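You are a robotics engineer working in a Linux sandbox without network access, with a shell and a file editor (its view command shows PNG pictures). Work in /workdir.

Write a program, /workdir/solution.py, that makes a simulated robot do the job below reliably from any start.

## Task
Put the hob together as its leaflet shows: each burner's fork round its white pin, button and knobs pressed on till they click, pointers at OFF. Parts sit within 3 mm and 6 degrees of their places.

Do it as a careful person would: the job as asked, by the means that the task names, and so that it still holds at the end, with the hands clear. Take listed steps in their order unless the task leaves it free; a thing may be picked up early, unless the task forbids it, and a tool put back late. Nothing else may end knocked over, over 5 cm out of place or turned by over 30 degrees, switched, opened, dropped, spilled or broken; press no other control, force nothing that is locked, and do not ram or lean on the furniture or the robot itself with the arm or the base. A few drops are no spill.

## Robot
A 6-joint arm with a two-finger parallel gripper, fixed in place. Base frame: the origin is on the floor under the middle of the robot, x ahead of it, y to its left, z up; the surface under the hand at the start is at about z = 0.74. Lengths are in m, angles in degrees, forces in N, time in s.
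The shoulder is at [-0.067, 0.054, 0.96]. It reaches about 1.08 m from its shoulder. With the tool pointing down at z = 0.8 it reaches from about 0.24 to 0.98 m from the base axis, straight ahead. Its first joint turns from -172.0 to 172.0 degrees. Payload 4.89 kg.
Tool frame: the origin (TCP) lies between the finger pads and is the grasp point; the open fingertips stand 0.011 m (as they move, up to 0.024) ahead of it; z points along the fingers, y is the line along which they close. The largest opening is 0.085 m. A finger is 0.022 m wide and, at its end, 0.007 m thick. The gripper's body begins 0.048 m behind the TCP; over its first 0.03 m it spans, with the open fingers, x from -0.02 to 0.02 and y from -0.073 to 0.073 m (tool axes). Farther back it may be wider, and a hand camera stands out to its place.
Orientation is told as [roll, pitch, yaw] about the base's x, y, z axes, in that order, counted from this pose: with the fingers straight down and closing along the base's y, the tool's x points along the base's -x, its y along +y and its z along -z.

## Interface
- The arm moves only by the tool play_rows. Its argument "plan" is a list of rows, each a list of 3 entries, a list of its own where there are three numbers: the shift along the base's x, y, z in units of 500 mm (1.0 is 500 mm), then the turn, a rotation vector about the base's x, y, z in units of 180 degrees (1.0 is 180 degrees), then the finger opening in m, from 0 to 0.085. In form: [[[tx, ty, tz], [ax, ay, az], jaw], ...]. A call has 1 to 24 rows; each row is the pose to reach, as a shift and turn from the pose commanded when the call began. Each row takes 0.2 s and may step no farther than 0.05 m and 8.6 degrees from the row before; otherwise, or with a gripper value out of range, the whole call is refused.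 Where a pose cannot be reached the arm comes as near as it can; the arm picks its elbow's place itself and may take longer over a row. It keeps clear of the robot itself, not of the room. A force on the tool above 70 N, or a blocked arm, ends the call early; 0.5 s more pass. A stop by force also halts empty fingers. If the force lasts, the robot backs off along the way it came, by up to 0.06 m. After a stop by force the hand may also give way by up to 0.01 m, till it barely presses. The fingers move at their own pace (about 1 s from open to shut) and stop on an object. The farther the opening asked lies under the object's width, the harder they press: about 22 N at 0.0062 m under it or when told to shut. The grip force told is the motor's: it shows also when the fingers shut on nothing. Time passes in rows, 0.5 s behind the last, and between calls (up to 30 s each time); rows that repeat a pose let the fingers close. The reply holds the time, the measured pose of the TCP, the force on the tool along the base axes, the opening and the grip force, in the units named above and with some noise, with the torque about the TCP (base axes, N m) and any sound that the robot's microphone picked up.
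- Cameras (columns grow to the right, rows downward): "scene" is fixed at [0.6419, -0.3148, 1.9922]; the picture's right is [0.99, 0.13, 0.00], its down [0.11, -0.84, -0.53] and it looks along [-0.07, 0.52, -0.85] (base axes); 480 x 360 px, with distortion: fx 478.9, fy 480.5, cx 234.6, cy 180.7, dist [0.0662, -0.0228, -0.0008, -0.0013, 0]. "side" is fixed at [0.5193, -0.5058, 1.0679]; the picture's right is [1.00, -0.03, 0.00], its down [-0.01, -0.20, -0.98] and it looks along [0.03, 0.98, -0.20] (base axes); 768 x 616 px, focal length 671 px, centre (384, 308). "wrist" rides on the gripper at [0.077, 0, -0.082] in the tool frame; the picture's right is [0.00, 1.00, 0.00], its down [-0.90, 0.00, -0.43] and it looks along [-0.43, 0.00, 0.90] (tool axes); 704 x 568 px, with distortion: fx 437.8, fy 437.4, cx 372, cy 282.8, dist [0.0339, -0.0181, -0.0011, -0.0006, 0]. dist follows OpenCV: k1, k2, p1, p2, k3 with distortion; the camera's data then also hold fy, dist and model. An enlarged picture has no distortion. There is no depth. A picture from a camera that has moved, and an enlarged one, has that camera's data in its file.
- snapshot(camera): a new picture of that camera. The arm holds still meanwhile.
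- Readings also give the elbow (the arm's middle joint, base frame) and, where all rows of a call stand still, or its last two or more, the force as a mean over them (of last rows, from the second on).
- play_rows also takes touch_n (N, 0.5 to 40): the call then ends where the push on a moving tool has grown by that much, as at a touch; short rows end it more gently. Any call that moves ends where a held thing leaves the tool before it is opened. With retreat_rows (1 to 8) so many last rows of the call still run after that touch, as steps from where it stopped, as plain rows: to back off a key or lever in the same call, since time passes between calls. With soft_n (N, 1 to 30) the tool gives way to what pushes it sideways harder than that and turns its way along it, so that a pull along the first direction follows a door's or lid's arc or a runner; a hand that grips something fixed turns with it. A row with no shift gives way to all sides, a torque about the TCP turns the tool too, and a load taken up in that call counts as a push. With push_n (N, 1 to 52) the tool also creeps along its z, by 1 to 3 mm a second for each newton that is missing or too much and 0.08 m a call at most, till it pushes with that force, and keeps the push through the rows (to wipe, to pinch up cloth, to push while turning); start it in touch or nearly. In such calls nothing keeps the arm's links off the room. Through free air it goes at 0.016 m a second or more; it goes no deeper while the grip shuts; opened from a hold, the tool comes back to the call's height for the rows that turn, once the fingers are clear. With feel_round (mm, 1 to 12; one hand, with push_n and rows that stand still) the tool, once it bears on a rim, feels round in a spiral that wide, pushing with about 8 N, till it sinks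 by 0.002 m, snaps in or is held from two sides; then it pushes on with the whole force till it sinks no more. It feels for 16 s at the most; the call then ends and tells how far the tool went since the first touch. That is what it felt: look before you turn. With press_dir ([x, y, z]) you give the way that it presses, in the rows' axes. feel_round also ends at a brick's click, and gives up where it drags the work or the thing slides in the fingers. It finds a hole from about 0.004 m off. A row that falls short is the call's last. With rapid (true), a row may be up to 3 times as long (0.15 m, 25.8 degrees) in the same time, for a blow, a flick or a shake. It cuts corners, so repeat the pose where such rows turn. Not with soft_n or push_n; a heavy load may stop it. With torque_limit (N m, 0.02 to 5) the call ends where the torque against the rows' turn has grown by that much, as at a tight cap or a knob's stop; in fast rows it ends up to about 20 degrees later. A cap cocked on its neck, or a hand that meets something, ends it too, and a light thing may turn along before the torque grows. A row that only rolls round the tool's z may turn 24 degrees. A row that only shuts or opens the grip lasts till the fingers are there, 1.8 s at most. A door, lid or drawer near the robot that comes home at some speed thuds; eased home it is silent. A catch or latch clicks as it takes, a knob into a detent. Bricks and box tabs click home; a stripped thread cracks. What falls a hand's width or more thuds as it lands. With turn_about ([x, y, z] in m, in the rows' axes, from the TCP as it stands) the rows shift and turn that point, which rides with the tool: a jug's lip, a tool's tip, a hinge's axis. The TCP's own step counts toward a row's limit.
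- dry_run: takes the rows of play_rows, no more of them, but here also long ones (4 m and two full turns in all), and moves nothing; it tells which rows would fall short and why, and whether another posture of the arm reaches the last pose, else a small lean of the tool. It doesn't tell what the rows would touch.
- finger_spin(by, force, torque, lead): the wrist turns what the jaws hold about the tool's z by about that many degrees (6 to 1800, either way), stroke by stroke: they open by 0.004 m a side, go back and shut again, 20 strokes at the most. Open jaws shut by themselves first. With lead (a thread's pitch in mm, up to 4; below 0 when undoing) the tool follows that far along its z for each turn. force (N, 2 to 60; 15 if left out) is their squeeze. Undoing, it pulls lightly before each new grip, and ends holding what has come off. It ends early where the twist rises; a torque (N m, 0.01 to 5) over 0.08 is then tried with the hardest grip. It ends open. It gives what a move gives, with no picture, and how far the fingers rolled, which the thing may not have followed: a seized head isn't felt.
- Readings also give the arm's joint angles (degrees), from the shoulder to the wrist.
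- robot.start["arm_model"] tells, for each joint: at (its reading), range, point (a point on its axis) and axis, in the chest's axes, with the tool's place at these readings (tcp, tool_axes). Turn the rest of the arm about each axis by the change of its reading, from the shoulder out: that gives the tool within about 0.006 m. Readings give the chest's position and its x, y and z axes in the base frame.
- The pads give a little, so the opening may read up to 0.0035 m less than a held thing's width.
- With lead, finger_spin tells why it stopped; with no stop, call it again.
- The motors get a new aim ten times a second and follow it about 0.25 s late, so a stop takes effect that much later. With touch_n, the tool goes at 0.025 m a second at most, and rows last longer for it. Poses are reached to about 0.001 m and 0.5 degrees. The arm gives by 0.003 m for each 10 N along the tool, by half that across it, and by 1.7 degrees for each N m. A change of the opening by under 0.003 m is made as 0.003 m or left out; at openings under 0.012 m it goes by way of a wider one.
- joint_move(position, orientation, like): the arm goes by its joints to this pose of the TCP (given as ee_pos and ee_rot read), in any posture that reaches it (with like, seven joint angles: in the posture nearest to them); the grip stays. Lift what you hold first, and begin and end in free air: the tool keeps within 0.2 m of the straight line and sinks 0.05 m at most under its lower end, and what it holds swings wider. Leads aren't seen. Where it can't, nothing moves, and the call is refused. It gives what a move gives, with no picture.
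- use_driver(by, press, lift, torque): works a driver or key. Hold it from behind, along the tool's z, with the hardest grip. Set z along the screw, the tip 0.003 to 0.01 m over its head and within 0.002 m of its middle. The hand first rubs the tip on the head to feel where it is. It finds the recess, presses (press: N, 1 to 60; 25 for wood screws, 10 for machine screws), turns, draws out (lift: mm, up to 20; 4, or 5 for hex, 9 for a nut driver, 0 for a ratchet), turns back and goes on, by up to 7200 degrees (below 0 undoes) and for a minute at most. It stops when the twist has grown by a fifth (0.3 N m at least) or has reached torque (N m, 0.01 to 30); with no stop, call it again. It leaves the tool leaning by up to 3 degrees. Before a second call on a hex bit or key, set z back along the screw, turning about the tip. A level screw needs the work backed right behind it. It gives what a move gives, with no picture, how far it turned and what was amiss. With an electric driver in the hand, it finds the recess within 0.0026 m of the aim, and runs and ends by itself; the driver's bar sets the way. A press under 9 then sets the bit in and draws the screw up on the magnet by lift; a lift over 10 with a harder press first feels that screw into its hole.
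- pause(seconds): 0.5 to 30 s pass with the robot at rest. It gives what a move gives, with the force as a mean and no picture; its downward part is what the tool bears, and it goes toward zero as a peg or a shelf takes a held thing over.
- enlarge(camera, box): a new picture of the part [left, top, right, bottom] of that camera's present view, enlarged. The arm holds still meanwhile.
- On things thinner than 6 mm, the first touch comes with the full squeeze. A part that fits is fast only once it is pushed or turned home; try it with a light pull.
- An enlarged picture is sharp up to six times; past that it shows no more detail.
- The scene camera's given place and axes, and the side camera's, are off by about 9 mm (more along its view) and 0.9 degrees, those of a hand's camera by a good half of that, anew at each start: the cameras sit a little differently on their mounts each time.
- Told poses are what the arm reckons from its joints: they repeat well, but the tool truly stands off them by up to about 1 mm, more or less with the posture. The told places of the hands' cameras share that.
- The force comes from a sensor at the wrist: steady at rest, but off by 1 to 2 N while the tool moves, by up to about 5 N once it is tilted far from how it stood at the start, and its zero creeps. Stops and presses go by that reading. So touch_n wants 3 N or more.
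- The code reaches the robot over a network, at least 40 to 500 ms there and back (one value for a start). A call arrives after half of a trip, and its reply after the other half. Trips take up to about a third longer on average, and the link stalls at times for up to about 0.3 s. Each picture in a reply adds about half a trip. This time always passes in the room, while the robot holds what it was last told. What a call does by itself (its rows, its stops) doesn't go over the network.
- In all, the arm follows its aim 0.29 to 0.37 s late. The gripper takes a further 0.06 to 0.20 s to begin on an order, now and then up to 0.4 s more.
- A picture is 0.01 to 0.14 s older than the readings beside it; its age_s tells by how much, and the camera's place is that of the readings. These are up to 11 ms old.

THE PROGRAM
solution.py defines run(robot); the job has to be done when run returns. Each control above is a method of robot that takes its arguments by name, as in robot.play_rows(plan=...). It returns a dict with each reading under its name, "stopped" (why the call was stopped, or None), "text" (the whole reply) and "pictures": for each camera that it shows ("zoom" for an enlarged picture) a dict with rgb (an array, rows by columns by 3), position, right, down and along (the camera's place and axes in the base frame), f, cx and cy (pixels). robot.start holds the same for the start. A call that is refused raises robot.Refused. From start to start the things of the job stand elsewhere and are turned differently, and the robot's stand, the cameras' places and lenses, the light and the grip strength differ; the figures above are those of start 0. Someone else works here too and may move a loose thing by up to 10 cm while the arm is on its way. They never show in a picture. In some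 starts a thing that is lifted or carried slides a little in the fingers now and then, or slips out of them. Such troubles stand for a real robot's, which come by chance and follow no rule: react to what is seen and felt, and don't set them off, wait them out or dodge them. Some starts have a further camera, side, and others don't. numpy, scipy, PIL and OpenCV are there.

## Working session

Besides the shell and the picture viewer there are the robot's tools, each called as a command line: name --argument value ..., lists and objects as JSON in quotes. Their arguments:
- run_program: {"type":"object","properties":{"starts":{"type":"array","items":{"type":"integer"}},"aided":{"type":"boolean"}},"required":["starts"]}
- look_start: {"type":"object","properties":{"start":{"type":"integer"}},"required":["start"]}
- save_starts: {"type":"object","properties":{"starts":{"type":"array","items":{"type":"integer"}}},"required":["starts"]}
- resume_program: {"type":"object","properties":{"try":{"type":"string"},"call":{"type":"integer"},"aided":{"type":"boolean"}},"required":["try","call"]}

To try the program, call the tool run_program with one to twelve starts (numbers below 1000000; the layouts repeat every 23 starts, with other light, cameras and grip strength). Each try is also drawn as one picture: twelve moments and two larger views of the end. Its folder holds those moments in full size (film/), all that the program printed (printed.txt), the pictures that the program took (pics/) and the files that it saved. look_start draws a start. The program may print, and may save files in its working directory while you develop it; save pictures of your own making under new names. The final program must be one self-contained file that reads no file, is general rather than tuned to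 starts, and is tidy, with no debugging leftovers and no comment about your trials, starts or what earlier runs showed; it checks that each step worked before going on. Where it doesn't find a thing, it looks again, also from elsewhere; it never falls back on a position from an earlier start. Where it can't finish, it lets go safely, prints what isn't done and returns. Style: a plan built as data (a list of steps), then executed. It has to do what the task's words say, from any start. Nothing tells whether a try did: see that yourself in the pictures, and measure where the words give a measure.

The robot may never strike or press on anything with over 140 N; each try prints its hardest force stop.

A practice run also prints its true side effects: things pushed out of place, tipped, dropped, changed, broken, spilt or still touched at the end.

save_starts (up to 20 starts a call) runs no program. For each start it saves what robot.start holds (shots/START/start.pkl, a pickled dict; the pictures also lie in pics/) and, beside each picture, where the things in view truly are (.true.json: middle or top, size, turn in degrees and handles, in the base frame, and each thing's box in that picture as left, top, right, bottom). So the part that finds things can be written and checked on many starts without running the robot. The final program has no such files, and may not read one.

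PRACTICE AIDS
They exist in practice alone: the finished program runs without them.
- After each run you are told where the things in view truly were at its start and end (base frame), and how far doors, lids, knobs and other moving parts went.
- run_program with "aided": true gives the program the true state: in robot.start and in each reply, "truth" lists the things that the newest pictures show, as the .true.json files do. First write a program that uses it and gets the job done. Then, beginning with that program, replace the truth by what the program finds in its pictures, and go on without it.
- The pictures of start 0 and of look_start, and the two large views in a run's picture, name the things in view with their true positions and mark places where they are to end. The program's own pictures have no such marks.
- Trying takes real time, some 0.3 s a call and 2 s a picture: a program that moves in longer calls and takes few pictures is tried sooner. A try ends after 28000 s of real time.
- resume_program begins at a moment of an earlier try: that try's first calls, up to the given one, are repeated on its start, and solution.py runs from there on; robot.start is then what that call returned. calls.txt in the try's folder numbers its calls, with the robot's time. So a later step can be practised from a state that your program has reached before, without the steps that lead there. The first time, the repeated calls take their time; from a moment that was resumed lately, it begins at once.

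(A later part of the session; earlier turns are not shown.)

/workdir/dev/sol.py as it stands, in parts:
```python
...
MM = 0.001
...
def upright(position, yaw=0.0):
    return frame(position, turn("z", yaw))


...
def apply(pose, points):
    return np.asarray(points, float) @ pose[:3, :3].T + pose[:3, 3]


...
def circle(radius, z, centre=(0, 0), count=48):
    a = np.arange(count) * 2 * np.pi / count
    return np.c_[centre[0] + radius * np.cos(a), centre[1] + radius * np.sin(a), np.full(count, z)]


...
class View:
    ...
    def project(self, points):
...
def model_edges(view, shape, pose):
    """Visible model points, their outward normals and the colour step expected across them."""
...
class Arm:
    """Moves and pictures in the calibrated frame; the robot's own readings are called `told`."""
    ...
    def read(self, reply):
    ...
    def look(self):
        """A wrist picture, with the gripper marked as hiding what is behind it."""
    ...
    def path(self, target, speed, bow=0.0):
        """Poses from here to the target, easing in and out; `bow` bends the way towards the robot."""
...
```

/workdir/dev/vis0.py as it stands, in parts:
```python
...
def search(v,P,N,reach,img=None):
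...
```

```bash
cd /workdir; cat dev/p7_job.py dev/dev_tail.py dev/t_off.py
```

```text
# ------------------------------------------------------------------ grasps

SPARE_OPENING = 0.012


@dataclass
class Grasp:
    part: Part
    hold: np.ndarray        # the tool's pose in the part's frame
    spin: float             # the part's turn on its seat, among the equally good ones
    cost: float


def hold_on(kind, yaw, tilt):
    """The tool's pose in the part's frame."""
    lowest, bearing = kind.band
    sine, cosine = np.sin(np.radians(abs(tilt))), np.cos(np.radians(tilt))
    depth = min(0.008, (bearing - lowest - 0.009 * sine) / cosine)
    return tool_pose((kind.grip_radius, 0, bearing), yaw, tilt) @ frame((0, 0, depth - fingertip(kind.width)))


def grasp_choices(kind):
    """Turns of the part that look the same, and the hand's yaws and tilts on it."""
    same = np.arange(0, 360, kind.period or 15)
    yaws = {"base": [d + e for d in (0, 180) for e in (-36, -24, -12, 0, 12, 24, 36)],
            "knob": [0, 180], "support": [0, 180]}.get(kind.family, [0])
    tilts = range(-40, 41, 5) if kind is SUPPORT else range(-21, 22, 7)
    return same, yaws, sorted(tilts, key=abs)


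def pose_cost(scene, chain, pose, points, rise, **excused):
    """What speaks against working at a tool pose: nearness of other things, and a strained arm."""
    cloud = apply(pose, points)
    room = scene.clearance(cloud, **excused)
    cost = 4 * max(0.0, 1 - room / 0.012) ** 2 + 30 * (room < 0.001)
    cost += 5 * np.clip(1 - scene.leaflet_clearance(cloud) / 0.025, 0, 3)
    cost += chain.strain(pose)
    return cost if np.isinf(cost) else cost + 0.3 * chain.strain(raised(pose, rise))


def plan_grasp(scene, chain, part, seat):
    """The cheapest way to hold a part that serves both where it lies and on its seat."""
    kind = part.kind
    same, yaws, tilts = grasp_choices(kind)
    points = gripper_points(kind.width + SPARE_OPENING)
    top = scene.ceiling() + CARRY_ROOM
    best = Grasp(part, None, 0.0, np.inf)
    for tilt in tilts:
        for yaw in yaws:
            cost = abs(tilt) / 14 + abs(wrap(yaw, 180)) / 120
            if cost >= best.cost:
                continue
            hold = hold_on(kind, yaw, tilt)
            turned = [upright((0, 0, 0), spin) for spin in same]
            fetch = [pose_cost(scene, chain, part.pose @ t @ hold, points, top - part.pose[2, 3], skip=part)
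                     for t in turned]
            if cost + min(fetch) >= best.cost:
                continue
            put = [pose_cost(scene, chain, seat @ t @ hold, points, top - seat[2, 3], skip=part, seat=seat)
                   for t in turned]
            cost += min(fetch) + min(put)
            if cost < best.cost:
                first, second = np.argmin(fetch), np.argmin(put)
                best = Grasp(part, turned[first] @ hold, same[second] - same[first], cost)
    return best


# --------------------------------------------------------------------- job

CARRY_ROOM = 0.02
ATTEMPTS = 6
IN_HAND = (3, 3, 3, 4, 4, 4)


class Job:
    def __init__(self, robot):
        self.robot = robot
        self.arm = Arm(robot)
        self.scene = Scene(self.arm.chain.foot)
        self.held = None        # the kind of part in the fingers
        self.grip = None        # its pose in the tool frame

    # ---- getting about

    def lowest(self, pose):
        """The height of the lowest point of the hand and what it holds."""
        points = gripper_points(self.arm.opening)
        if self.held:
            points = np.vstack([points, apply(self.grip, circle(self.held.radius, 0))])
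        return apply(pose, points)[:, 2].min()

    def lifted(self, pose):
        """The pose raised, if need be, until hand and load are above everything."""
        ceiling = TABLE_Z + 0.15 if self.scene.hob is None else self.scene.ceiling()
        return raised(pose, max(0.0, ceiling + CARRY_ROOM - self.lowest(pose)))

    def rise(self):
        here = self.arm.pose
        above = self.lifted(here)
        if above[2, 3] > here[2, 3] + 0.004:
            self.arm.move(above, 0.018)

    def travel(self, target):
        """Go to the target, or to above it if it lies low, by a way that leads over everything."""
        self.rise()
        self.arm.move(self.lifted(target), 0.03 if self.held else 0.045)

    def look_at(self, point, yaw, distance, tilt=0.0):
        """A picture of a point; the hand stays nearer to the robot if it has to."""
        point = np.asarray(point, float)
        inward = direction(heading(self.scene.foot - point))
        for back in np.arange(0, 0.36, 0.03):
            camera = tool_pose((0, 0, 0), yaw, tilt) @ self.arm.camera
            pose = tool_pose(point + back * inward - distance * camera[:3, 2] - camera[:3, 3], yaw, tilt)
            pose = self.lifted(pose)
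            clear = (self.scene.hob is None
                     or self.scene.leaflet_clearance(apply(pose, gripper_points(FULLY_OPEN))) > 0.01)
            if clear and self.arm.chain.strain(pose) < 1.6:
                self.travel(pose)
                return self.arm.look()
        return None

    def bearing(self, point):
        return heading(point - self.scene.foot)

    # ---- finding the hob

    def hob_guesses(self):
        """Places to look for the hob: where the fixed camera sees it, then all round the robot."""
        foot = self.scene.foot
        fixed = View(self.robot.snapshot(camera="scene")["pictures"]["scene"])
        pose, _ = spot_hob(fixed, foot, 1.1, 0.007)
        if pose is not None:
            yield pose[:3, 3]
        first = self.bearing(self.arm.pose[:3, 3])
        for swing in (0, 30, -30, 60, -60, 90, -90):
            yield foot + 0.75 * direction(first + swing) + UP * (TABLE_Z + HOB_HEIGHT)

    def sight_hob(self, view, near):
        """A fit of the hob in a wrist picture, searched for round a point."""
        pose, match = spot_hob(view, near, 0.3, 0.004)
        if match < 0.4:
            return None
        fit = fit_shape(view, HOB, pose, (8, 8, 8, 1, 1, 2), (9, 6, 3, 1.5, 1))
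        dev('sight', round(match, 2), round(fit.score, 2), round(fit.seen, 2))  # DEV
        return fit if fit.score > 0.6 and fit.seen > 0.45 else None

    def find_hob(self):
        """Find the hob, and calibrate the wrist camera on it from all sides."""
        for guess in self.hob_guesses():
            view = self.look_at(guess, self.bearing(guess), 0.40)
            fit = view and self.sight_hob(view, guess)
            if fit:
                break
        else:
            raise Trouble("the hob was not found")
        self.scene.hob = upright(fit.pose[:3, 3], heading(fit.pose[:3, 0]))
        sightings = [(view, fit.edges)]
        for swing, tilt in ((0, 25), (-75, 15), (-90, -12), (-30, -15), (75, 15), (90, -12), (140, 0), (20, 0)):
            centre = self.scene.hob[:3, 3]
            view = self.look_at(centre, self.bearing(centre) + swing, 0.33, tilt)
            fit = view and fit_shape(view, HOB, self.scene.hob, (6, 6, 6, 1, 1, 1), (14, 9, 5, 2.5, 1.2, 0.8))
            dev('calib', swing, tilt, fit and (round(fit.score, 2), round(fit.seen, 2)))  # DEV
            if fit and fit.score > 0.6 and fit.seen > 0.4:
                sightings.append((view, fit.edges))
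                self.scene.hob = self.arm.calibrate(sightings, self.scene.hob)
        dev('mount', self.arm.mount[:3] / MM, np.degrees(self.arm.mount[3:]), 'offsets', np.degrees(self.arm.offsets), 'hob', self.scene.hob[:3, 3] / MM, heading(self.scene.hob[:3, 0]), 'res', np.array([np.median(np.abs(((v.project(apply(self.scene.hob, p)) - f) * n).sum(1))) for v, (p, n, f) in sightings]))  # DEV
        if len(sightings) < 4:
            raise Trouble("the hob could not be seen from enough sides")

    def track_hob(self, view):
        """The hob's pose as this picture shows it, which is the best to aim by from here."""
        hidden = view.hidden.copy()
        self.scene.hide(view)
        if self.held:
            view.hidden |= cv2.dilate(view.silhouette(self.held.shape.solids, view.hand @ self.grip), np.ones((7, 7)))
        fit = fit_shape(view, HOB, self.scene.hob, (0.6, 0.6, 0.4, 0.08, 0.08, 0.1), (2, 1, 0.7))
        view.hidden = hidden
        dev('  hob', round(fit.score, 2), round(fit.seen, 2), delta(self.scene.hob, fit.pose))  # DEV
        return fit.pose if fit.score > 0.5 else self.scene.hob

    # ---- finding the parts

    def survey(self, wanted):
        """Look over the table until all parts of the wanted kinds are known."""
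        table = upright(self.scene.middle * (1, 1, 0) + UP * self.scene.table, self.scene.back)
        spots = [(-0.03, -0.35, 0), (-0.13, 0, 0), (-0.03, 0.35, 0),
                 (-0.12, 0.22, 35), (0.12, 0.4, -20), (-0.1, 0.55, 0), (-0.12, -0.22, -35), (0.12, -0.4, 20),
                 (-0.1, -0.55, 0), (-0.2, 0, 70), (0.05, -0.25, 60), (0.05, 0.25, -60)]
        for depth, side, swing in spots:
            if not set(wanted) & set(self.scene.missing()):
                return
            view = self.look_at(apply(table, (depth, side, 0)), self.scene.back + swing, 0.42, -8)
            if view:
                seen = self.scene.update(view)
                dev('survey', depth, side, [p.kind.name for p in seen], 'missing', [k.name for k in self.scene.missing()])  # DEV

    def choose(self, step):
        """The best grasp on any of the loose parts that would serve for a step."""
        if not any(part.kind is step.kind for part in self.scene.loose):
            self.survey([step.kind])
        seat = step.place(self.scene.hob)
        parts = [part for part in self.scene.loose if part.kind is step.kind]
        if not parts:
            raise Trouble("the part was not found")
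        for part in sorted(parts, key=lambda p: flat_distance(p.pose, seat)):
            grasp = plan_grasp(self.scene, self.arm.chain, part, seat)
            if grasp.hold is not None:
                return grasp
        raise Trouble("the part is out of reach")

    def find_again(self, part):
        """Look from here; the same part as now seen, or None if it is not where it was."""
        seen = self.scene.update(self.arm.look())
        near = [p for p in seen if p.kind is part.kind and flat_distance(p.pose, part.pose) < 0.015]
        return near[0] if near else None

    # ---- fetching

    def fetch(self, step):
        """Pick up a part for the step; returns the turn it is to have on its seat."""
        kind, arm = step.kind, self.arm
        for _ in range(5):
            grasp = self.choose(step)
            dev(' grasp', grasp.part.pose[:3, 3] / MM, 'yaw', round(tool_yaw(grasp.part.pose @ grasp.hold)), 'tilt', round(180 - lean(grasp.hold)), 'cost', round(grasp.cost, 2))  # DEV
            arm.jaw = kind.width + SPARE_OPENING
            self.travel(grasp.part.pose @ grasp.hold)
            part = self.find_again(grasp.part)
            if part is None:
                dev('  not there')  # DEV
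                self.scene.loose = [p for p in self.scene.loose if p is not grasp.part]
                if not any(p.kind is kind for p in self.scene.loose):
                    self.look_round(grasp.part.pose[:3, 3], kind)
                continue
            pose = like(part.pose, grasp.part.pose, kind)
            dev('  seen', delta(grasp.part.pose, pose))  # DEV
            points = apply(pose @ grasp.hold, gripper_points(arm.jaw))
            turned = abs(wrap(heading(pose[:3, 0]) - heading(grasp.part.pose[:3, 0])))
            if turned > 8 or (self.scene.clearance(points, skip=part) < 0.001 and grasp.cost < 30):
                continue
            arm.move(raised(pose @ grasp.hold, kind.height - kind.band[0] + 0.012), 0.025)
            fit = fit_shape(arm.look(), kind.shape, pose, (1.5, 1.5, 0.5, 0.3, 0.3, 2), (2, 1, 0.6))
            dev('  close', round(fit.score, 2), round(fit.seen, 2), delta(pose, fit.pose))  # DEV
            if fit.score < 0.45:
                continue
            pose = fit.pose
            if arm.probe(pose @ grasp.hold, 6) and arm.pose[2, 3] > (pose @ grasp.hold)[2, 3] + 0.002:
                raise Trouble("the fingers met something on the way down")
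            arm.set_jaw(0.0)
            dev('  width', arm.opening / MM, arm.force)  # DEV
            if not max(kind.width - 0.004, 0.002) < arm.opening < kind.width + 0.003:
                raise Trouble("the fingers missed the part")
            self.scene.loose.remove(part)
            self.held, self.grip = kind, inverse(arm.pose) @ pose
            return grasp.spin
        raise Trouble("the part was not where it had been seen")

    def look_round(self, point, kind):
        """Look for a kind of part round a point, from several sides."""
        point = point * (1, 1, 0) + UP * self.scene.table
        for swing, distance in ((0, 0.33), (60, 0.36), (-60, 0.36)):
            view = self.look_at(point, self.bearing(point) + swing, distance, -8)
            if view and any(part.kind is kind for part in self.scene.update(view)):
                return

    def check_grip(self, view):
        """Measure how the part sits in the fingers."""
        kind = self.held
        if self.arm.opening < max(kind.width - 0.006, 0.0015):
            raise Dropped("the fingers are empty")
        guess = view.hand @ self.grip
        fit = fit_shape(view, kind.shape, guess, IN_HAND, (2.5, 1.5, 0.8, 0.5))
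        dev('  grip', round(fit.score, 2), round(fit.seen, 2), delta(guess, fit.pose))  # DEV
        if fit.score > 0.4:
            self.grip = inverse(view.hand) @ fit.pose

    # ---- fitting

    def fit_on(self, step, spin):
        """Bring the held part to its seat, push it home and let go."""
        arm, spun = self.arm, upright((0, 0, 0), spin)
        self.rise()
        self.check_grip(arm.look())
        self.travel(step.place(self.scene.hob) @ spun @ inverse(self.grip))
        view = arm.look()
        self.check_grip(view)
        seat = step.place(self.track_hob(view)) @ spun
        hover = raised(seat, step.lead_in * MM + 0.008)
        arm.move(hover @ inverse(self.grip), 0.015)
        view = arm.look()
        self.check_grip(view)
        self.track_hob(view)  # DEV
        arm.move(hover @ inverse(self.grip), 0.015)
        touched = arm.probe(raised(seat, -0.004) @ inverse(self.grip), 5)
        dev('  touch', touched, delta(seat, arm.pose @ self.grip), arm.force)  # DEV
        if step.clicks:
            for force in (10, 20, 30, 40):
                arm.sounds = ""
                touched = arm.probe(raised(seat, -0.02) @ inverse(self.grip), force)
                dev('  press', force, touched, delta(seat, arm.pose @ self.grip), arm.force, arm.sounds)  # DEV
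                if arm.sounds:
                    break
        self.check_grip(arm.look())  # DEV
        self.let_go()
        view = arm.look()
        seat = step.place(self.track_hob(view)) @ spun
        fit = fit_shape(view, step.kind.shape, seat, FREE, (3, 1.5, 0.8))
        dev('  seated', round(fit.score, 2), round(fit.seen, 2), delta(seat, fit.pose))  # DEV
        self.scene.fitted.append(Part(step.kind, step.place(np.eye(4))))

    def let_go(self):
        """Open the fingers and lift them clear."""
        if self.arm.jaw == 0:
            self.arm.set_jaw(max(self.arm.opening, self.held.width if self.held else 0) + SPARE_OPENING)
        self.held = None
        self.rise()

    def do(self, step):
        """Carry out one step, with further attempts; True if it is done."""
        for _ in range(ATTEMPTS):
            try:
                dev(step.label)  # DEV
                self.fit_on(step, self.fetch(step))
                return True
            except Trouble as trouble:
                print(f"{step.label}: {trouble}")
                where = self.arm.pose[:3, 3]
                self.let_go()
                self.look_round(where, step.kind)
        return False


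def like(pose, other, kind):
    """Of the poses in which a part looks the same, the one turned most like `other`."""
    difference = wrap(heading(other[:3, 0]) - heading(pose[:3, 0]))
    return pose @ upright((0, 0, 0), difference - wrap(difference, kind.period) if kind.period else difference)


def run(robot):
    job = Job(robot)
    job.find_hob()
    job.survey(KINDS)
    for step in PLAN:
        if not job.do(step):
            print("not done:", step.label)
            break
    job.look_at(job.scene.middle, job.scene.back, 0.36)


import pickle as _pickle, time as _time
np.set_printoptions(precision=2, suppress=True, linewidth=220)
_REC = {'n': 0, 'log': []}


def dev(*a):
    print(f"[{_REC['n']}]", *a)


def delta(a, b):
    d = b[:3, 3] - a[:3, 3]
    w = np.degrees(rotation_vector(b[:3, :3] @ a[:3, :3].T))
    return 'd(%.1f %.1f %.1f | %.1f %.1f %.1f)' % (*(d / MM), *w)


class _Rec:
    def __init__(s, r):
        s.r = r; s.start = r.start; s.Refused = r.Refused

    def __getattr__(s, name):
        def call(**kw):
            _REC['n'] += 1
            rep = getattr(s.r, name)(**kw)
            light = dict(rep); light['pictures'] = {c: {k: v for k, v in p.items() if k != 'rgb'} for c, p in rep.get('pictures', {}).items()}
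            _REC['log'].append((name, kw, light))
            if rep.get('heard') or (rep.get('stopped') and 'touch_n' not in kw):
                dev('    !', rep.get('clock'), rep.get('heard'), rep.get('stopped'), rep.get('ee_pos'), rep.get('gripper_width'))
            return rep
        return call


_run = run


def run(robot):
    t = _time.time()
    try:
        _run(_Rec(robot))
    finally:
        _pickle.dump((robot.start, _REC['log']), open('rec.pkl', 'wb'))
        print('real', round(_time.time() - t), 'cpu', round(_time.process_time()))
import sys,pickle,json,time; sys.path.insert(0,'dev')
from sol import *
NAME={'hob knob':'knob'}
KN={k.name:k for k in KINDS}
def truth_parts(T):
    out=[]
    for t in T:
        k=KN.get(NAME.get(t['name'],t['name']))
        if k is None: continue
        yaw=t['yaw']+(45 if k is SUPPORT else 90); c=np.array(t['centre']); c[2]=t['foot_top_z'][0]
        if k.family=='base': c-=.007*direction(yaw)
        out.append(Part(k,upright(c,yaw)))
    return out
def truth_hob(T):
    h=[t for t in T if 'table' in t['name']][0]; return upright([*h['centre'][:2],.795],h['yaw'])@frame((0,.025,0))
if __name__=='__main__':
  for s in range(23):
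    d=pickle.load(open(f'shots/{s}/start.pkl','rb')); T=json.load(open(f'shots/{s}/pics/000_scene.true.json'))['things']
    t0=time.time(); p,sc=spot_hob(View(d['pictures']['scene']),np.array([.06,0,0]),1.1,.007); t1=time.time()
    v=View(d['pictures']['wrist']); hand=tool_pose(d['ee_pos'],0); v.hidden=v.silhouette(gripper_solids(.085,3),hand)|v.silhouette([HOB_BODY],truth_hob(T))
    c=census(v,.74); P=truth_parts(T)
    vis=[q for q in P if v.shows(v.project(apply(q.pose,circle(q.kind.radius,0.01)))).mean()>.8]
    bad=[(k.name,round(f.score,2)) for k,f in c if not any(q.kind is k and flat_distance(q.pose,f.pose)<.025 and (not k.period or abs(wrap(heading(q.pose[:3,0])-heading(f.pose[:3,0]),k.period))<10) for q in P)]
    miss=[q.kind.name for q in vis if not any(q.kind is k and flat_distance(q.pose,f.pose)<.025 for k,f in c)]
    print(s,round(sc,2),delta(truth_hob(T),p),round(t1-t0,1),round(time.time()-t1,1),len(vis),[round(f.score,2) for k,f in c],'BAD',bad,'MISS',miss)
```

run_program --starts '[3]'

```text
start 3: the program ran to its end; ended at 353 s after 237 calls; force stops 0; side effects: none; picture: runs/009_start3/film.png
truly, at the start (base frame, m): tabletop hob middle [0.491, 0.569, 0.783], turned -49.0 degrees; small burner base middle [0.468, 0.268, 0.751], turned 131.0 degrees; small flame ring middle [0.374, 0.794, 0.748], turned 174.0 degrees; small burner cap middle [0.196, 0.738, 0.747], turned -160.0 degrees; pan support middle [0.26, 0.874, 0.766], turned 47.0 degrees; large burner base middle [0.361, 0.408, 0.751], turned -137.0 degrees; large flame ring middle [0.59, 0.123, 0.748], turned 91.0 degrees; large burner cap middle [0.684, 0.161, 0.747], turned 18.0 degrees; pan support middle [0.743, 0.309, 0.766], turned -40.0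 degrees; hob knob middle [0.214, 0.633, 0.753], turned -156.0 degrees; hob knob middle [0.43, 0.336, 0.753], turned 97.0 degrees; igniter button middle [0.263, 0.475, 0.748], turned 7.0 degrees
truly, at the end (base frame, m): tabletop hob middle [0.491, 0.569, 0.783], turned -49.0 degrees; small burner base middle [0.457, 0.656, 0.806], turned -49.0 degrees; small flame ring middle [0.452, 0.651, 0.82], turned -140.0 degrees; small burner cap middle [0.452, 0.652, 0.83], turned -169.0 degrees; pan support middle [0.452, 0.652, 0.821], turned 41.0 degrees; large burner base middle [0.573, 0.523, 0.806], turned -49.0 degrees; large flame ring middle [0.568, 0.519, 0.82], turned 133.0 degrees; large burner cap middle [0.566, 0.517, 0.833], turned 61.0 degrees; pan support middle [0.568, 0.518, 0.824], turned -49.0 degrees; hob knob middle [0.36, 0.571, 0.809], turned -49.0 degrees; hob knob middle [0.475, 0.438, 0.809], turned -49.0 degrees; igniter button middle [0.417, 0.505, 0.804], turned -3.0 degrees; hob leaflet middle [0.711, 0.722, 0.873], turned -44.0 degrees
ost 1.51
[179]   seen d(0.9 -0.3 0.1 | -0.0 -0.1 -1.7)
[181]   close 0.89 0.91 d(0.5 -0.1 0.1 | 0.0 -0.2 0.2)
[183]   width 13.2 [-0.06  0.26  0.66]
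[185]   grip 0.97 0.53 d(-0.5 -0.7 -0.2 | -0.0 -1.2 0.1)
[188]   grip 0.97 0.53 d(0.2 0.2 -0.3 | 0.6 -0.5 0.2)
[188]   hob 1.0 0.17 d(-0.1 0.2 0.2 | 0.0 0.0 -0.0)
[190]   grip 0.98 0.56 d(-0.0 -0.1 0.1 | -0.2 0.0 -0.3)
[190]   hob 1.0 0.06 d(-0.1 0.1 0.1 | -0.0 -0.0 0.0)
[192]   touch True d(0.0 -0.5 5.8 | -0.1 0.4 -0.1) [-0.7  0.5 -0.3]
[193]   press 10 True d(0.1 0.0 0.4 | 0.2 0.1 -0.1) [-1.1 -1.2  1.1] 
[194]     ! 294.4 snap stopped in row 5: the force on the tool changed by as much as was asked; the commanded pose now lies on the row's line, as far along as the tool got [0.4737, 0.4376, 0.8328] 0.0127
[194]   press 20 True d(-0.3 -0.5 -1.2 | -0.4 0.2 -0.0) [ 0.   0.1 -0.5] snap
[195]   grip 0.94 0.56 d(-0.1 -0.0 0.0 | -0.2 0.3 -0.1)
[198]   hob 1.0 0.12 d(-0.0 -0.1 -0.0 | 0.0 -0.0 0.0)
[198]   seated 0.89 1.0 d(-0.5 -0.5 -0.8 | -0.7 0.5 -0.7)
[198] pan support of the small burner
[198]  grasp [260.54 874.41 739.15] yaw -268 tilt 0 cost 0.12
[200]   seen d(-0.8 -0.1 -0.1 | -0.1 0.1 0.1)
[202]   close 0.85 0.72 d(-0.1 -0.2 0.1 | 0.1 -0.0 0.0)
[204]   width 5.7 [-0.76 -0.91  1.25]
[206]   grip 0.85 0.48 d(-0.0 0.4 0.4 | 0.7 0.2 -0.3)
[208]   grip 0.76 0.48 d(-0.1 -0.0 -0.1 | -0.3 0.1 -0.0)
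[208]   hob 1.0 0.45 d(-0.3 -0.3 -0.0 | 0.0 0.0 0.0)
[210]   grip 0.81 0.47 d(-0.0 0.1 -0.0 | 0.2 -0.0 0.0)
[210]   hob 1.0 0.42 d(-0.3 -0.2 0.1 | 0.0 -0.0 0.0)
[212]   touch True d(-0.3 0.8 0.1 | 0.7 0.1 -0.1) [-0.9 -0.6 -1.9]
[213]   grip 0.77 0.48 d(-0.1 0.2 0.2 | 0.2 0.2 -0.0)
[216]   hob 0.81 0.54 d(-0.3 -0.2 0.1 | 0.0 -0.0 0.0)
[216]   seated 0.73 0.67 d(0.1 0.8 -0.3 | 0.1 0.1 -0.0)
[216] pan support of the large burner
[216]  grasp [743.34 309.45 739.04] yaw 5 tilt 0 cost 0.08
[219]   seen d(-0.5 0.4 0.3 | -0.2 0.1 -0.0)
[221]   close 0.89 0.64 d(0.1 -0.0 0.1 | 0.0 -0.0 -0.0)
[223]   width 5.7 [-0.77 -1.25  0.17]
[225]   grip 0.93 0.5 d(0.3 0.3 0.1 | 0.3 -0.0 0.1)
[227]   grip 0.91 0.5 d(-0.0 0.1 -0.0 | -0.2 0.0 -0.1)
[227]   hob 1.0 0.37 d(-0.1 0.2 -0.0 | 0.0 -0.0 0.0)
[229]   grip 0.87 0.5 d(0.1 0.0 -0.0 | 0.0 -0.1 0.0)
[229]   hob 1.0 0.2 d(-0.3 0.1 0.2 | -0.0 -0.0 -0.0)
[231]   touch True d(-0.2 -0.8 2.8 | 0.0 0.1 0.4) [-1.  -0.2 -2.9]
[232]   grip 0.85 0.5 d(-0.1 -0.3 0.0 | -0.4 0.1 0.0)
[235]   hob 0.72 0.32 d(0.1 0.1 0.0 | 0.0 -0.0 0.0)
[235]   seated 0.79 0.64 d(-0.7 -1.2 2.2 | -0.5 0.8 0.2)
real 190 cpu 23
```

```bash
cd /workdir; cat runs/009_start3/printed.txt; ls runs/009_start3 runs/009_start3/film
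```

```text
[3] sight 0.74 1.0 0.98
[5] calib 0 25 (1.0, 1.0)
[7] calib -75 15 (0.99, 1.0)
[9] calib -90 -12 (1.0, 1.0)
[11] calib -30 -15 (1.0, 0.98)
[13] calib 75 15 (1.0, 1.0)
[15] calib 90 -12 (1.0, 1.0)
[17] calib 140 0 (1.0, 1.0)
[19] calib 20 0 (0.99, 1.0)
[19] mount [0.79 3.6  1.17] [ 0.3  -0.21  0.2 ] offsets [0.19 0.07 0.02 0.23 0.5  0.  ] hob [509.99 585.18 794.45] -49.103352517430835 res [0.19 0.12 0.16 0.22 0.14 0.15 0.15 0.18 0.16]
[21] survey -0.03 -0.35 ['small burner base', 'knob', 'pan support', 'large flame ring', 'large burner cap'] missing ['large burner base', 'small flame ring', 'small burner cap', 'igniter button', 'knob', 'pan support']
[23] survey -0.13 0 ['large burner base', 'small burner base', 'knob', 'knob', 'igniter button'] missing ['small flame ring', 'small burner cap', 'pan support']
[25] survey -0.03 0.35 ['igniter button', 'small flame ring', 'pan support', 'knob', 'small burner cap'] missing []
[25] small burner base
[25]  grasp [472.75 272.76 739.41] yaw -103 tilt 0 cost 1.18
[28]   seen d(0.1 0.3 -0.1 | 0.0 -0.0 -0.1)
[30]   close 0.99 1.0 d(0.1 -0.1 -0.1 | 0.0 0.0 0.1)
[32]   width 45.900000000000006 [-1.15  0.23  0.66]
[34]   grip 1.0 0.77 d(0.4 -0.8 0.0 | -0.5 0.7 -0.4)
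[37]   grip 0.94 0.79 d(0.2 0.5 -0.5 | 0.3 -0.3 0.2)
[37]   hob 1.0 0.39 d(-0.6 -0.0 0.1 | 0.0 0.0 0.0)
[39]   grip 0.93 0.79 d(-0.1 -0.0 0.1 | 0.1 0.2 -0.0)
[39]   hob 1.0 0.33 d(-0.3 -0.2 0.3 | 0.0 0.0 0.0)
[41]   touch True d(-0.0 0.4 -2.8 | -0.2 -0.4 -0.4) [-0.8  0.3  1.1]
[42]   grip 0.95 0.78 d(-0.0 -0.1 0.2 | 0.2 -0.1 0.0)
[45]   hob 1.0 0.46 d(-0.2 -0.3 0.1 | 0.0 -0.0 0.0)
[45]   seated 0.94 1.0 d(-0.3 -0.4 -2.2 | -0.2 -0.3 0.0)
[45] large burner base
[45]  grasp [356.25 412.32 739.47] yaw -11 tilt 0 cost 0.55
[47]   seen d(-0.2 0.3 -0.2 | 0.0 0.1 0.3)
[49]   close 0.98 1.0 d(0.2 -0.1 -0.0 | -0.0 -0.0 0.1)
[51]   width 58.099999999999994 [-0.72 -0.14 -0.41]
[53]   grip 0.93 0.84 d(0.7 0.2 -0.1 | 0.0 -0.2 -0.2)
[55]   grip 0.97 0.84 d(0.1 -0.1 0.1 | 0.1 -0.3 0.2)
[55]   hob 1.0 0.49 d(-0.2 0.1 0.0 | 0.0 0.0 0.0)
[57]   grip 0.93 0.85 d(0.0 0.2 -0.2 | 0.2 0.1 0.1)
[57]   hob 1.0 0.42 d(-0.2 -0.1 0.1 | 0.0 0.0 -0.0)
[59]   touch False d(0.1 0.0 -2.6 | 0.3 -0.0 0.2) [-3.1  1.7  3.6]
[60]   grip 0.98 0.84 d(-0.1 -0.2 0.3 | -0.2 0.1 -0.1)
[63]   hob 0.99 0.6 d(-0.1 -0.2 0.2 | 0.0 -0.0 0.0)
[63]   seated 0.93 1.0 d(0.2 -0.5 -2.2 | -0.1 -0.2 0.3)
[63] small flame ring
[63]  grasp [374.73 793.8  739.39] yaw 9 tilt 7 cost 0.7
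[65]   seen d(-0.4 0.4 0.0 | -0.0 -0.0 -0.0)
[67]   close 0.96 1.0 d(-0.4 -0.1 -0.1 | 0.0 0.0 0.0)
[69]   width 44.0 [-1.57 -1.62  1.35]
[71]   grip 1.0 0.7 d(0.2 0.1 -0.1 | 0.2 -0.1 0.2)
[73]   grip 0.91 0.7 d(-0.0 -0.1 0.0 | -0.3 -0.0 0.1)
[73]   hob 1.0 0.56 d(-0.3 -0.1 0.1 | 0.0 -0.0 0.0)
[75]   grip 0.91 0.7 d(-0.0 -0.0 -0.0 | 0.1 0.2 0.1)
[75]   hob 1.0 0.37 d(-0.4 -0.2 0.1 | 0.0 -0.0 -0.0)
[77]   touch True d(-0.9 -0.3 -2.0 | 0.3 -0.1 -0.2) [-0.9  0.   1.1]
[78]   grip 0.94 0.67 d(-1.1 -1.5 1.4 | -0.4 0.5 -0.2)
[81]   hob 0.97 0.51 d(-0.5 -0.1 0.1 | 0.0 -0.0 0.0)
[81]   seated 0.8 1.0 d(-1.4 -1.1 -1.5 | 0.7 0.2 0.3)
[81] large flame ring
[81]  grasp [588.95 123.08 739.48] yaw 1 tilt 0 cost 0.0
[84]   seen d(0.3 -0.1 -0.2 | 0.0 0.0 -0.0)
[86]   close 0.98 1.0 d(-0.1 -0.0 0.1 | 0.0 -0.0 -0.0)
[88]   width 55.9 [-0.99 -0.26  0.67]
[90]   grip 0.99 0.73 d(-0.2 0.1 0.2 | 0.1 0.2 -0.9)
[92]   grip 0.88 0.73 d(0.0 -0.0 -0.0 | 0.1 -0.1 -0.1)
[92]   hob 1.0 0.42 d(-0.0 0.1 0.2 | 0.0 -0.0 0.0)
[94]   grip 0.93 0.73 d(0.2 0.1 -0.2 | -0.1 0.5 -0.4)
[94]   hob 1.0 0.31 d(-0.2 0.1 -0.0 | 0.0 -0.0 -0.0)
[96]   touch True d(0.5 -0.1 -2.3 | -0.0 0.1 0.1) [-1.1 -0.9  0.7]
[97]   grip 0.98 0.71 d(-2.0 -1.7 2.2 | 0.1 0.0 0.7)
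[100]   hob 0.99 0.49 d(-0.1 0.0 0.2 | 0.0 -0.0 0.0)
[100]   seated 0.71 1.0 d(-0.9 -0.9 -1.0 | 2.1 -0.6 1.8)
[100] small burner cap
[100]  grasp [196.69 738.02 739.35] yaw 62 tilt 0 cost 0.01
[102]   seen d(-0.5 -0.2 0.0 | -0.0 0.0 -0.0)
[104]   close 0.92 1.0 d(-0.1 -0.0 0.2 | 0.0 -0.0 0.3)
[106]   width 45.6 [-1.52 -0.49  0.44]
[108]   grip 0.91 0.7 d(0.1 0.2 0.3 | 0.0 0.2 -0.1)
[110]   grip 0.52 0.72 d(1.5 2.2 -2.0 | -2.5 1.3 0.1)
[110]   hob 1.0 0.5 d(-0.4 -0.0 -0.0 | 0.0 -0.0 0.0)
[112]   grip 0.79 0.74 d(0.8 1.1 -0.9 | -1.1 1.3 -0.2)
[112]   hob 1.0 0.43 d(-0.6 -0.2 0.2 | 0.0 -0.0 -0.0)
[114]   touch True d(0.2 0.6 0.6 | 0.2 -0.4 -0.3) [-0.9  0.2  0.9]
[115]   grip 0.75 0.74 d(0.2 0.1 -0.2 | 0.5 0.3 -0.6)
[118]   hob 0.98 0.54 d(-0.6 -0.1 0.1 | 0.0 -0.0 0.0)
[118]   seated 0.79 1.0 d(-0.2 0.5 -2.9 | -0.2 0.1 0.9)
[118] large burner cap
[118]  grasp [684.69 161.45 739.33] yaw -1 tilt 0 cost 0.0
[121]   seen d(-0.5 0.2 0.1 | -0.0 -0.0 0.0)
[123]   close 0.91 1.0 d(-0.1 -0.2 0.3 | 0.0 -0.0 -0.4)
[125]   width 58.099999999999994 [-0.2  -0.16  0.78]
[127]   grip 1.0 0.74 d(0.2 0.3 0.4 | 0.2 0.1 -0.3)
[129]   grip 0.84 0.77 d(2.3 1.9 -1.7 | -2.0 2.4 -0.2)
[129]   hob 1.0 0.44 d(0.0 0.2 0.1 | 0.0 -0.0 0.0)
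[131]   grip 0.73 0.77 d(0.2 0.1 -0.2 | 0.3 0.2 0.1)
[131]   hob 1.0 0.34 d(-0.3 0.2 0.0 | 0.0 -0.0 -0.0)
[133]   touch True d(0.3 -0.4 1.1 | 0.2 -0.1 0.1) [-1.1 -0.6 -1. ]
[134]   grip 0.76 0.78 d(-0.0 0.0 -0.1 | -2.4 2.3 0.2)
[137]   hob 0.96 0.51 d(-0.1 0.1 -0.1 | 0.0 0.0 0.0)
[137]   seated 0.81 1.0 d(-2.5 -2.7 0.3 | -4.3 4.5 -0.6)
[137] igniter button
[137]  grasp [262.85 475.06 739.39] yaw 51 tilt 0 cost 1.08
[139]   seen d(0.2 -0.3 -0.2 | 0.0 -0.0 0.0)
[141]   close 0.99 1.0 d(-0.2 0.1 -0.1 | -0.0 -0.0 0.1)
[143]   width 19.7 [-1.02 -0.59  0.73]
[145]   grip 1.0 0.51 d(0.3 0.4 -0.7 | -0.1 -0.3 -0.1)
[147]   grip 1.0 0.51 d(-0.2 -0.2 0.4 | 0.0 0.4 -0.3)
[147]   hob 1.0 0.24 d(-0.1 -0.1 0.4 | -0.0 0.0 0.0)
[149]   grip 1.0 0.51 d(-0.0 0.0 -0.0 | 0.2 0.2 -0.1)
[149]   hob 0.0 0.0 d(-0.0 -0.1 0.0 | -0.0 -0.0 -0.0)
[151]   touch True d(0.3 -0.1 4.5 | -0.4 -0.3 0.2) [-1.3 -0.7 -0.3]
[152]     ! 230.5 snap stopped in row 4: the force on the tool changed by as much as was asked; the commanded pose now lies on the row's line, as far along as the tool got [0.4166, 0.5044, 0.8229] 0.0197
[152]   press 10 True d(0.1 0.3 -1.7 | -0.0 0.1 0.2) [-0.7 -0.1 -0.1] snap
[153]   grip 1.0 0.51 d(-0.0 0.1 -0.1 | 0.9 0.6 -0.1)
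[156]   hob 1.0 0.24 d(-0.1 -0.1 0.2 | 0.0 0.0 0.0)
[156]   seated 0.88 1.0 d(0.1 0.2 -1.8 | -0.3 0.4 0.5)
[156] left knob
[156]  grasp [214.41 632.67 739.37] yaw -66 tilt 0 cost 0.98
[158]   seen d(-0.3 0.7 0.2 | 0.1 0.1 -0.9)
[160]   close 0.9 0.9 d(-0.1 0.0 -0.0 | 0.2 0.1 -0.3)
[162]   width 12.7 [0.13 0.13 0.57]
[164]   grip 0.97 0.56 d(0.1 -0.3 -0.3 | 0.7 0.4 -0.2)
[166]   grip 0.98 0.55 d(0.1 0.2 -0.7 | -0.2 0.9 0.6)
[166]   hob 0.98 0.19 d(0.1 -0.2 0.1 | -0.0 -0.0 0.0)
[168]   grip 0.98 0.56 d(-0.1 -0.1 0.6 | 0.9 -1.1 -0.2)
[168]   hob 0.92 0.09 d(0.0 -0.5 0.1 | -0.0 -0.0 -0.0)
[170]   touch True d(-0.3 -0.1 6.5 | 0.1 -0.1 0.1) [ 0.1  0.7 -0.3]
[171]   press 10 True d(-0.5 -0.2 6.1 | -0.2 0.1 0.1) [-1.2  0.1 -0.8] 
[172]     ! 260.7 snap stopped in row 6: the force on the tool changed by as much as was asked; the commanded pose now lies on the row's line, as far along as the tool got [0.3587, 0.5702, 0.8329] 0.0127
[172]   press 20 True d(-0.3 -0.3 -1.1 | -0.2 0.2 0.1) [-0.8 -0.6 -1.4] snap
[173]   grip 0.97 0.56 d(0.0 -0.1 0.1 | -0.2 -0.1 -0.3)
[176]   hob 0.97 0.13 d(0.2 -0.5 0.2 | -0.0 -0.0 0.0)
[176]   seated 0.9 1.0 d(-0.5 -0.4 -0.8 | -0.4 0.5 -0.3)
[176] right knob
[176]  grasp [429.15 336.38 739.37] yaw -172 tilt 0 cost 1.51
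[179]   seen d(0.9 -0.3 0.1 | -0.0 -0.1 -1.7)
[181]   close 0.89 0.91 d(0.5 -0.1 0.1 | 0.0 -0.2 0.2)
[183]   width 13.2 [-0.06  0.26  0.66]
[185]   grip 0.97 0.53 d(-0.5 -0.7 -0.2 | -0.0 -1.2 0.1)
[188]   grip 0.97 0.53 d(0.2 0.2 -0.3 | 0.6 -0.5 0.2)
[188]   hob 1.0 0.17 d(-0.1 0.2 0.2 | 0.0 0.0 -0.0)
[190]   grip 0.98 0.56 d(-0.0 -0.1 0.1 | -0.2 0.0 -0.3)
[190]   hob 1.0 0.06 d(-0.1 0.1 0.1 | -0.0 -0.0 0.0)
[192]   touch True d(0.0 -0.5 5.8 | -0.1 0.4 -0.1) [-0.7  0.5 -0.3]
[193]   press 10 True d(0.1 0.0 0.4 | 0.2 0.1 -0.1) [-1.1 -1.2  1.1] 
[194]     ! 294.4 snap stopped in row 5: the force on the tool changed by as much as was asked; the commanded pose now lies on the row's line, as far along as the tool got [0.4737, 0.4376, 0.8328] 0.0127
[194]   press 20 True d(-0.3 -0.5 -1.2 | -0.4 0.2 -0.0) [ 0.   0.1 -0.5] snap
[195]   grip 0.94 0.56 d(-0.1 -0.0 0.0 | -0.2 0.3 -0.1)
[198]   hob 1.0 0.12 d(-0.0 -0.1 -0.0 | 0.0 -0.0 0.0)
[198]   seated 0.89 1.0 d(-0.5 -0.5 -0.8 | -0.7 0.5 -0.7)
[198] pan support of the small burner
[198]  grasp [260.54 874.41 739.15] yaw -268 tilt 0 cost 0.12
[200]   seen d(-0.8 -0.1 -0.1 | -0.1 0.1 0.1)
[202]   close 0.85 0.72 d(-0.1 -0.2 0.1 | 0.1 -0.0 0.0)
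[204]   width 5.7 [-0.76 -0.91  1.25]
[206]   grip 0.85 0.48 d(-0.0 0.4 0.4 | 0.7 0.2 -0.3)
[208]   grip 0.76 0.48 d(-0.1 -0.0 -0.1 | -0.3 0.1 -0.0)
[208]   hob 1.0 0.45 d(-0.3 -0.3 -0.0 | 0.0 0.0 0.0)
[210]   grip 0.81 0.47 d(-0.0 0.1 -0.0 | 0.2 -0.0 0.0)
[210]   hob 1.0 0.42 d(-0.3 -0.2 0.1 | 0.0 -0.0 0.0)
[212]   touch True d(-0.3 0.8 0.1 | 0.7 0.1 -0.1) [-0.9 -0.6 -1.9]
[213]   grip 0.77 0.48 d(-0.1 0.2 0.2 | 0.2 0.2 -0.0)
[216]   hob 0.81 0.54 d(-0.3 -0.2 0.1 | 0.0 -0.0 0.0)
[216]   seated 0.73 0.67 d(0.1 0.8 -0.3 | 0.1 0.1 -0.0)
[216] pan support of the large burner
[216]  grasp [743.34 309.45 739.04] yaw 5 tilt 0 cost 0.08
[219]   seen d(-0.5 0.4 0.3 | -0.2 0.1 -0.0)
[221]   close 0.89 0.64 d(0.1 -0.0 0.1 | 0.0 -0.0 -0.0)
[223]   width 5.7 [-0.77 -1.25  0.17]
[225]   grip 0.93 0.5 d(0.3 0.3 0.1 | 0.3 -0.0 0.1)
[227]   grip 0.91 0.5 d(-0.0 0.1 -0.0 | -0.2 0.0 -0.1)
[227]   hob 1.0 0.37 d(-0.1 0.2 -0.0 | 0.0 -0.0 0.0)
[229]   grip 0.87 0.5 d(0.1 0.0 -0.0 | 0.0 -0.1 0.0)
[229]   hob 1.0 0.2 d(-0.3 0.1 0.2 | -0.0 -0.0 -0.0)
[231]   touch True d(-0.2 -0.8 2.8 | 0.0 0.1 0.4) [-1.  -0.2 -2.9]
[232]   grip 0.85 0.5 d(-0.1 -0.3 0.0 | -0.4 0.1 0.0)
[235]   hob 0.72 0.32 d(0.1 0.1 0.0 | 0.0 -0.0 0.0)
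[235]   seated 0.79 0.64 d(-0.7 -1.2 2.2 | -0.5 0.8 0.2)
real 190 cpu 23
runs/009_start3:
calls.txt
film
film.png
pics
printed.txt
rec.pkl
solution.py

runs/009_start3/film:
00_0s.png
01_13s.png
02_41s.png
03_69s.png
04_93s.png
05_110s.png
06_138s.png
07_166s.png
08_212s.png
09_252s.png
10_318s.png
11_353s.png
```

View /workdir/runs/009_start3/film.png

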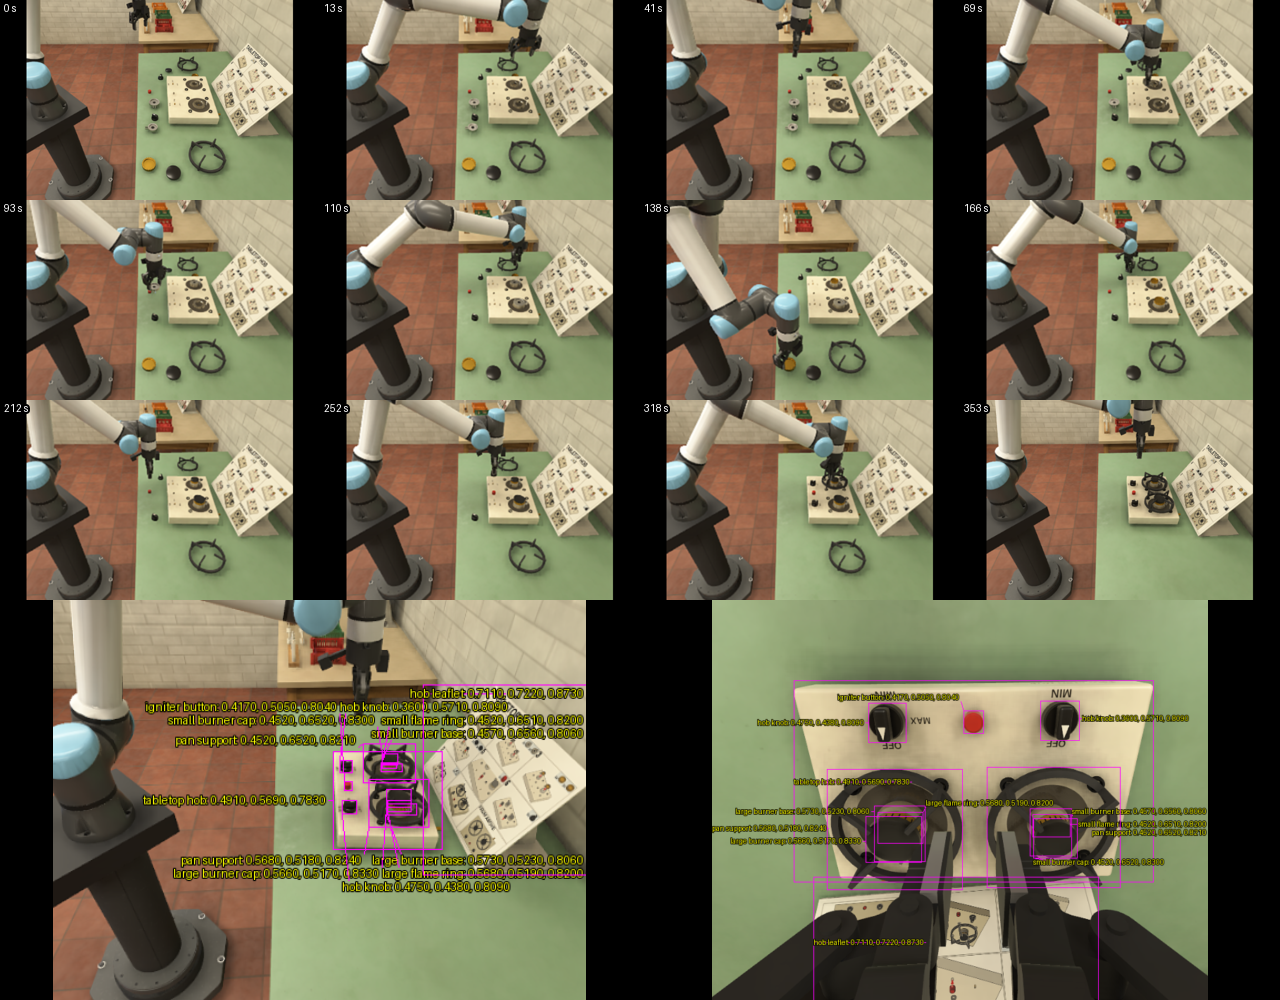

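```bash
cd /workdir/runs/009_start3; ls pics | grep png | tr '\n' ' '; sed -n 120,140p calls.txt | cut -c1-200
```

```text
000_scene.png 000_side.png 000_wrist.png 001_scene.png 003_wrist.png 006_wrist.png 008_wrist.png 011_wrist.png 013_wrist.png 016_wrist.png 018_wrist.png 021_wrist.png 024_wrist.png 026_wrist.png 029_wrist.png 031_wrist.png 035_wrist.png 037_wrist.png 042_wrist.png 046_wrist.png 048_wrist.png 052_wrist.png 056_wrist.png 058_wrist.png 061_wrist.png 066_wrist.png 068_wrist.png 071_wrist.png 074_wrist.png 078_wrist.png 081_wrist.png 083_wrist.png 088_wrist.png 090_wrist.png 093_wrist.png 096_wrist.png 099_wrist.png 103_wrist.png 106_wrist.png 110_wrist.png 113_wrist.png 115_wrist.png 118_wrist.png 122_wrist.png 124_wrist.png 126_wrist.png 131_wrist.png 133_wrist.png 136_wrist.png 139_wrist.png 142_wrist.png 146_wrist.png 148_wrist.png 152_wrist.png 155_wrist.png 157_wrist.png 160_wrist.png 163_wrist.png 166_wrist.png 168_wrist.png 172_wrist.png 175_wrist.png 177_wrist.png 181_wrist.png 184_wrist.png 187_wrist.png 189_wrist.png 193_wrist.png 196_wrist.png 198_wrist.png 203_wrist.png 206_wrist.png 210_wrist.png 212_wrist.png 216_wrist.png 220_wrist.png 222_wrist.png 227_wrist.png 230_wrist.png 233_wrist.png 235_wrist.png 239_wrist.png 241_wrist.png 243_wrist.png 247_wrist.png 250_wrist.png 253_wrist.png 255_wrist.png 260_wrist.png 262_wrist.png 264_wrist.png 267_wrist.png 270_wrist.png 272_wrist.png 120 187.0 s play_rows
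121 187.1 s snapshot
122 189.6 s play_rows
123 189.8 s snapshot
124 192.0 s play_rows
125 194.1 s play_rows
126 196.7 s play_rows
127 196.8 s snapshot
128 200.6 s play_rows
129 200.8 s snapshot
130 202.2 s play_rows
131 202.3 s snapshot
132 203.6 s play_rows
133 205.4 s play_rows
134 205.6 s snapshot
135 207.2 s play_rows
136 208.5 s play_rows
137 208.6 s snapshot
138 212.1 s play_rows
139 212.3 s snapshot
140 214.7 s play_rows
```

```bash
cd /workdir; cat > dev/rp.py <<'EOF'
import sys,pickle,glob,json,re,os; sys.path.insert(0,'/workdir/dev')
from sol import *
from PIL import Image
class Run:
    def __init__(s,n):
        s.dir=glob.glob(f'/workdir/runs/{n:03d}_*')[0]
        r=pickle.load(open(s.dir+'/rec.pkl','rb')); s.start,s.log=r[:2]
        class R: start=s.start
        s.arm=Arm(R)
        txt=open(s.dir+'/printed.txt').read()
        if len(r)>2: s.arm.mount,s.arm.offsets,s.hob=r[2]
        else:
            m=re.search(r'mount \[(.*?)\] \[(.*?)\] offsets \[(.*?)\] hob \[(.*?)\] (\S+)',txt)
            a=[np.array(g.split(),float) for g in m.groups()]
            s.arm.mount=np.r_[a[0]*MM,np.radians(a[1])]; s.arm.offsets=np.radians(a[2]); s.hob=upright(a[3]*MM,a[4][0])
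        files=sorted(glob.glob(s.dir+'/pics/*_wrist.png'))[1:]
        calls=[i+1 for i,(n,k,rep) in enumerate(s.log) if n=='snapshot' and k['camera']=='wrist']
        s.files=dict(zip(calls,files))
    def view(s,c):
        for n,k,rep in s.log[:c][::-1]:
            if 'ee_pos' in rep: s.arm.read(rep); break
        pic=dict(s.log[c-1][2]['pictures']['wrist']); pic['rgb']=np.array(Image.open(s.files[c]).convert('RGB'))
        class R:
            @staticmethod
            def snapshot(camera): return {'pictures':{'wrist':pic}}
        s.arm.robot=R
        return s.arm.look()
def draw(view,items,centre=None,half=130,zoom=3):
    img=view.rgb.astype(np.uint8)
    c=view.project(centre if centre is not None else items[0][1][:3,3]); x0,y0=int(c[0])-half,int(c[1])-half
    M=np.array([[zoom,0,-x0*zoom+(zoom-1)/2],[0,zoom,-y0*zoom+(zoom-1)/2]],float)
    out=cv2.warpAffine(img,M,(2*half*zoom,2*half*zoom),flags=cv2.INTER_CUBIC)
    for (shape,pose),col in zip(items,[(255,0,0),(0,255,255),(255,0,255),(255,255,0)]):
        p=model_edges(view,shape,pose)[0]
        for q in view.project(apply(pose,p)):
            cv2.circle(out,tuple(np.rint(M@np.r_[q,1]).astype(int).tolist()),1,col,-1)
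    return out
def save(imgs,name,cols=3):
    h=max(i.shape[0] for i in imgs); w=max(i.shape[1] for i in imgs)
    out=np.zeros((h*((len(imgs)+cols-1)//cols),w*cols,3),np.uint8)
    for k,i in enumerate(imgs): out[k//cols*h:k//cols*h+i.shape[0],k%cols*w:k%cols*w+i.shape[1]]=i
    Image.fromarray(out).save(name)
def raw(n,calls,name='/tmp/a.png',cols=3,scale=0.75):
    r=Run(n); ims=[]
    for c in calls:
        i=cv2.resize(np.array(Image.open(r.files[c]).convert('RGB')),None,fx=scale,fy=scale,interpolation=cv2.INTER_AREA)
        cv2.putText(i,str(c),(5,18),0,.6,(255,255,0),2); ims.append(i)
    save(ims,name,cols)
if __name__=='__main__':
    raw(int(sys.argv[1]),[int(a) for a in sys.argv[2:]])
EOF
python3 dev/rp.py 9 123 127 129 131 134 137; cp /tmp/a.png /tmp/b.png; python3 dev/rp.py 9 221 227 229 232 235 237
```

```text
(no output)
```

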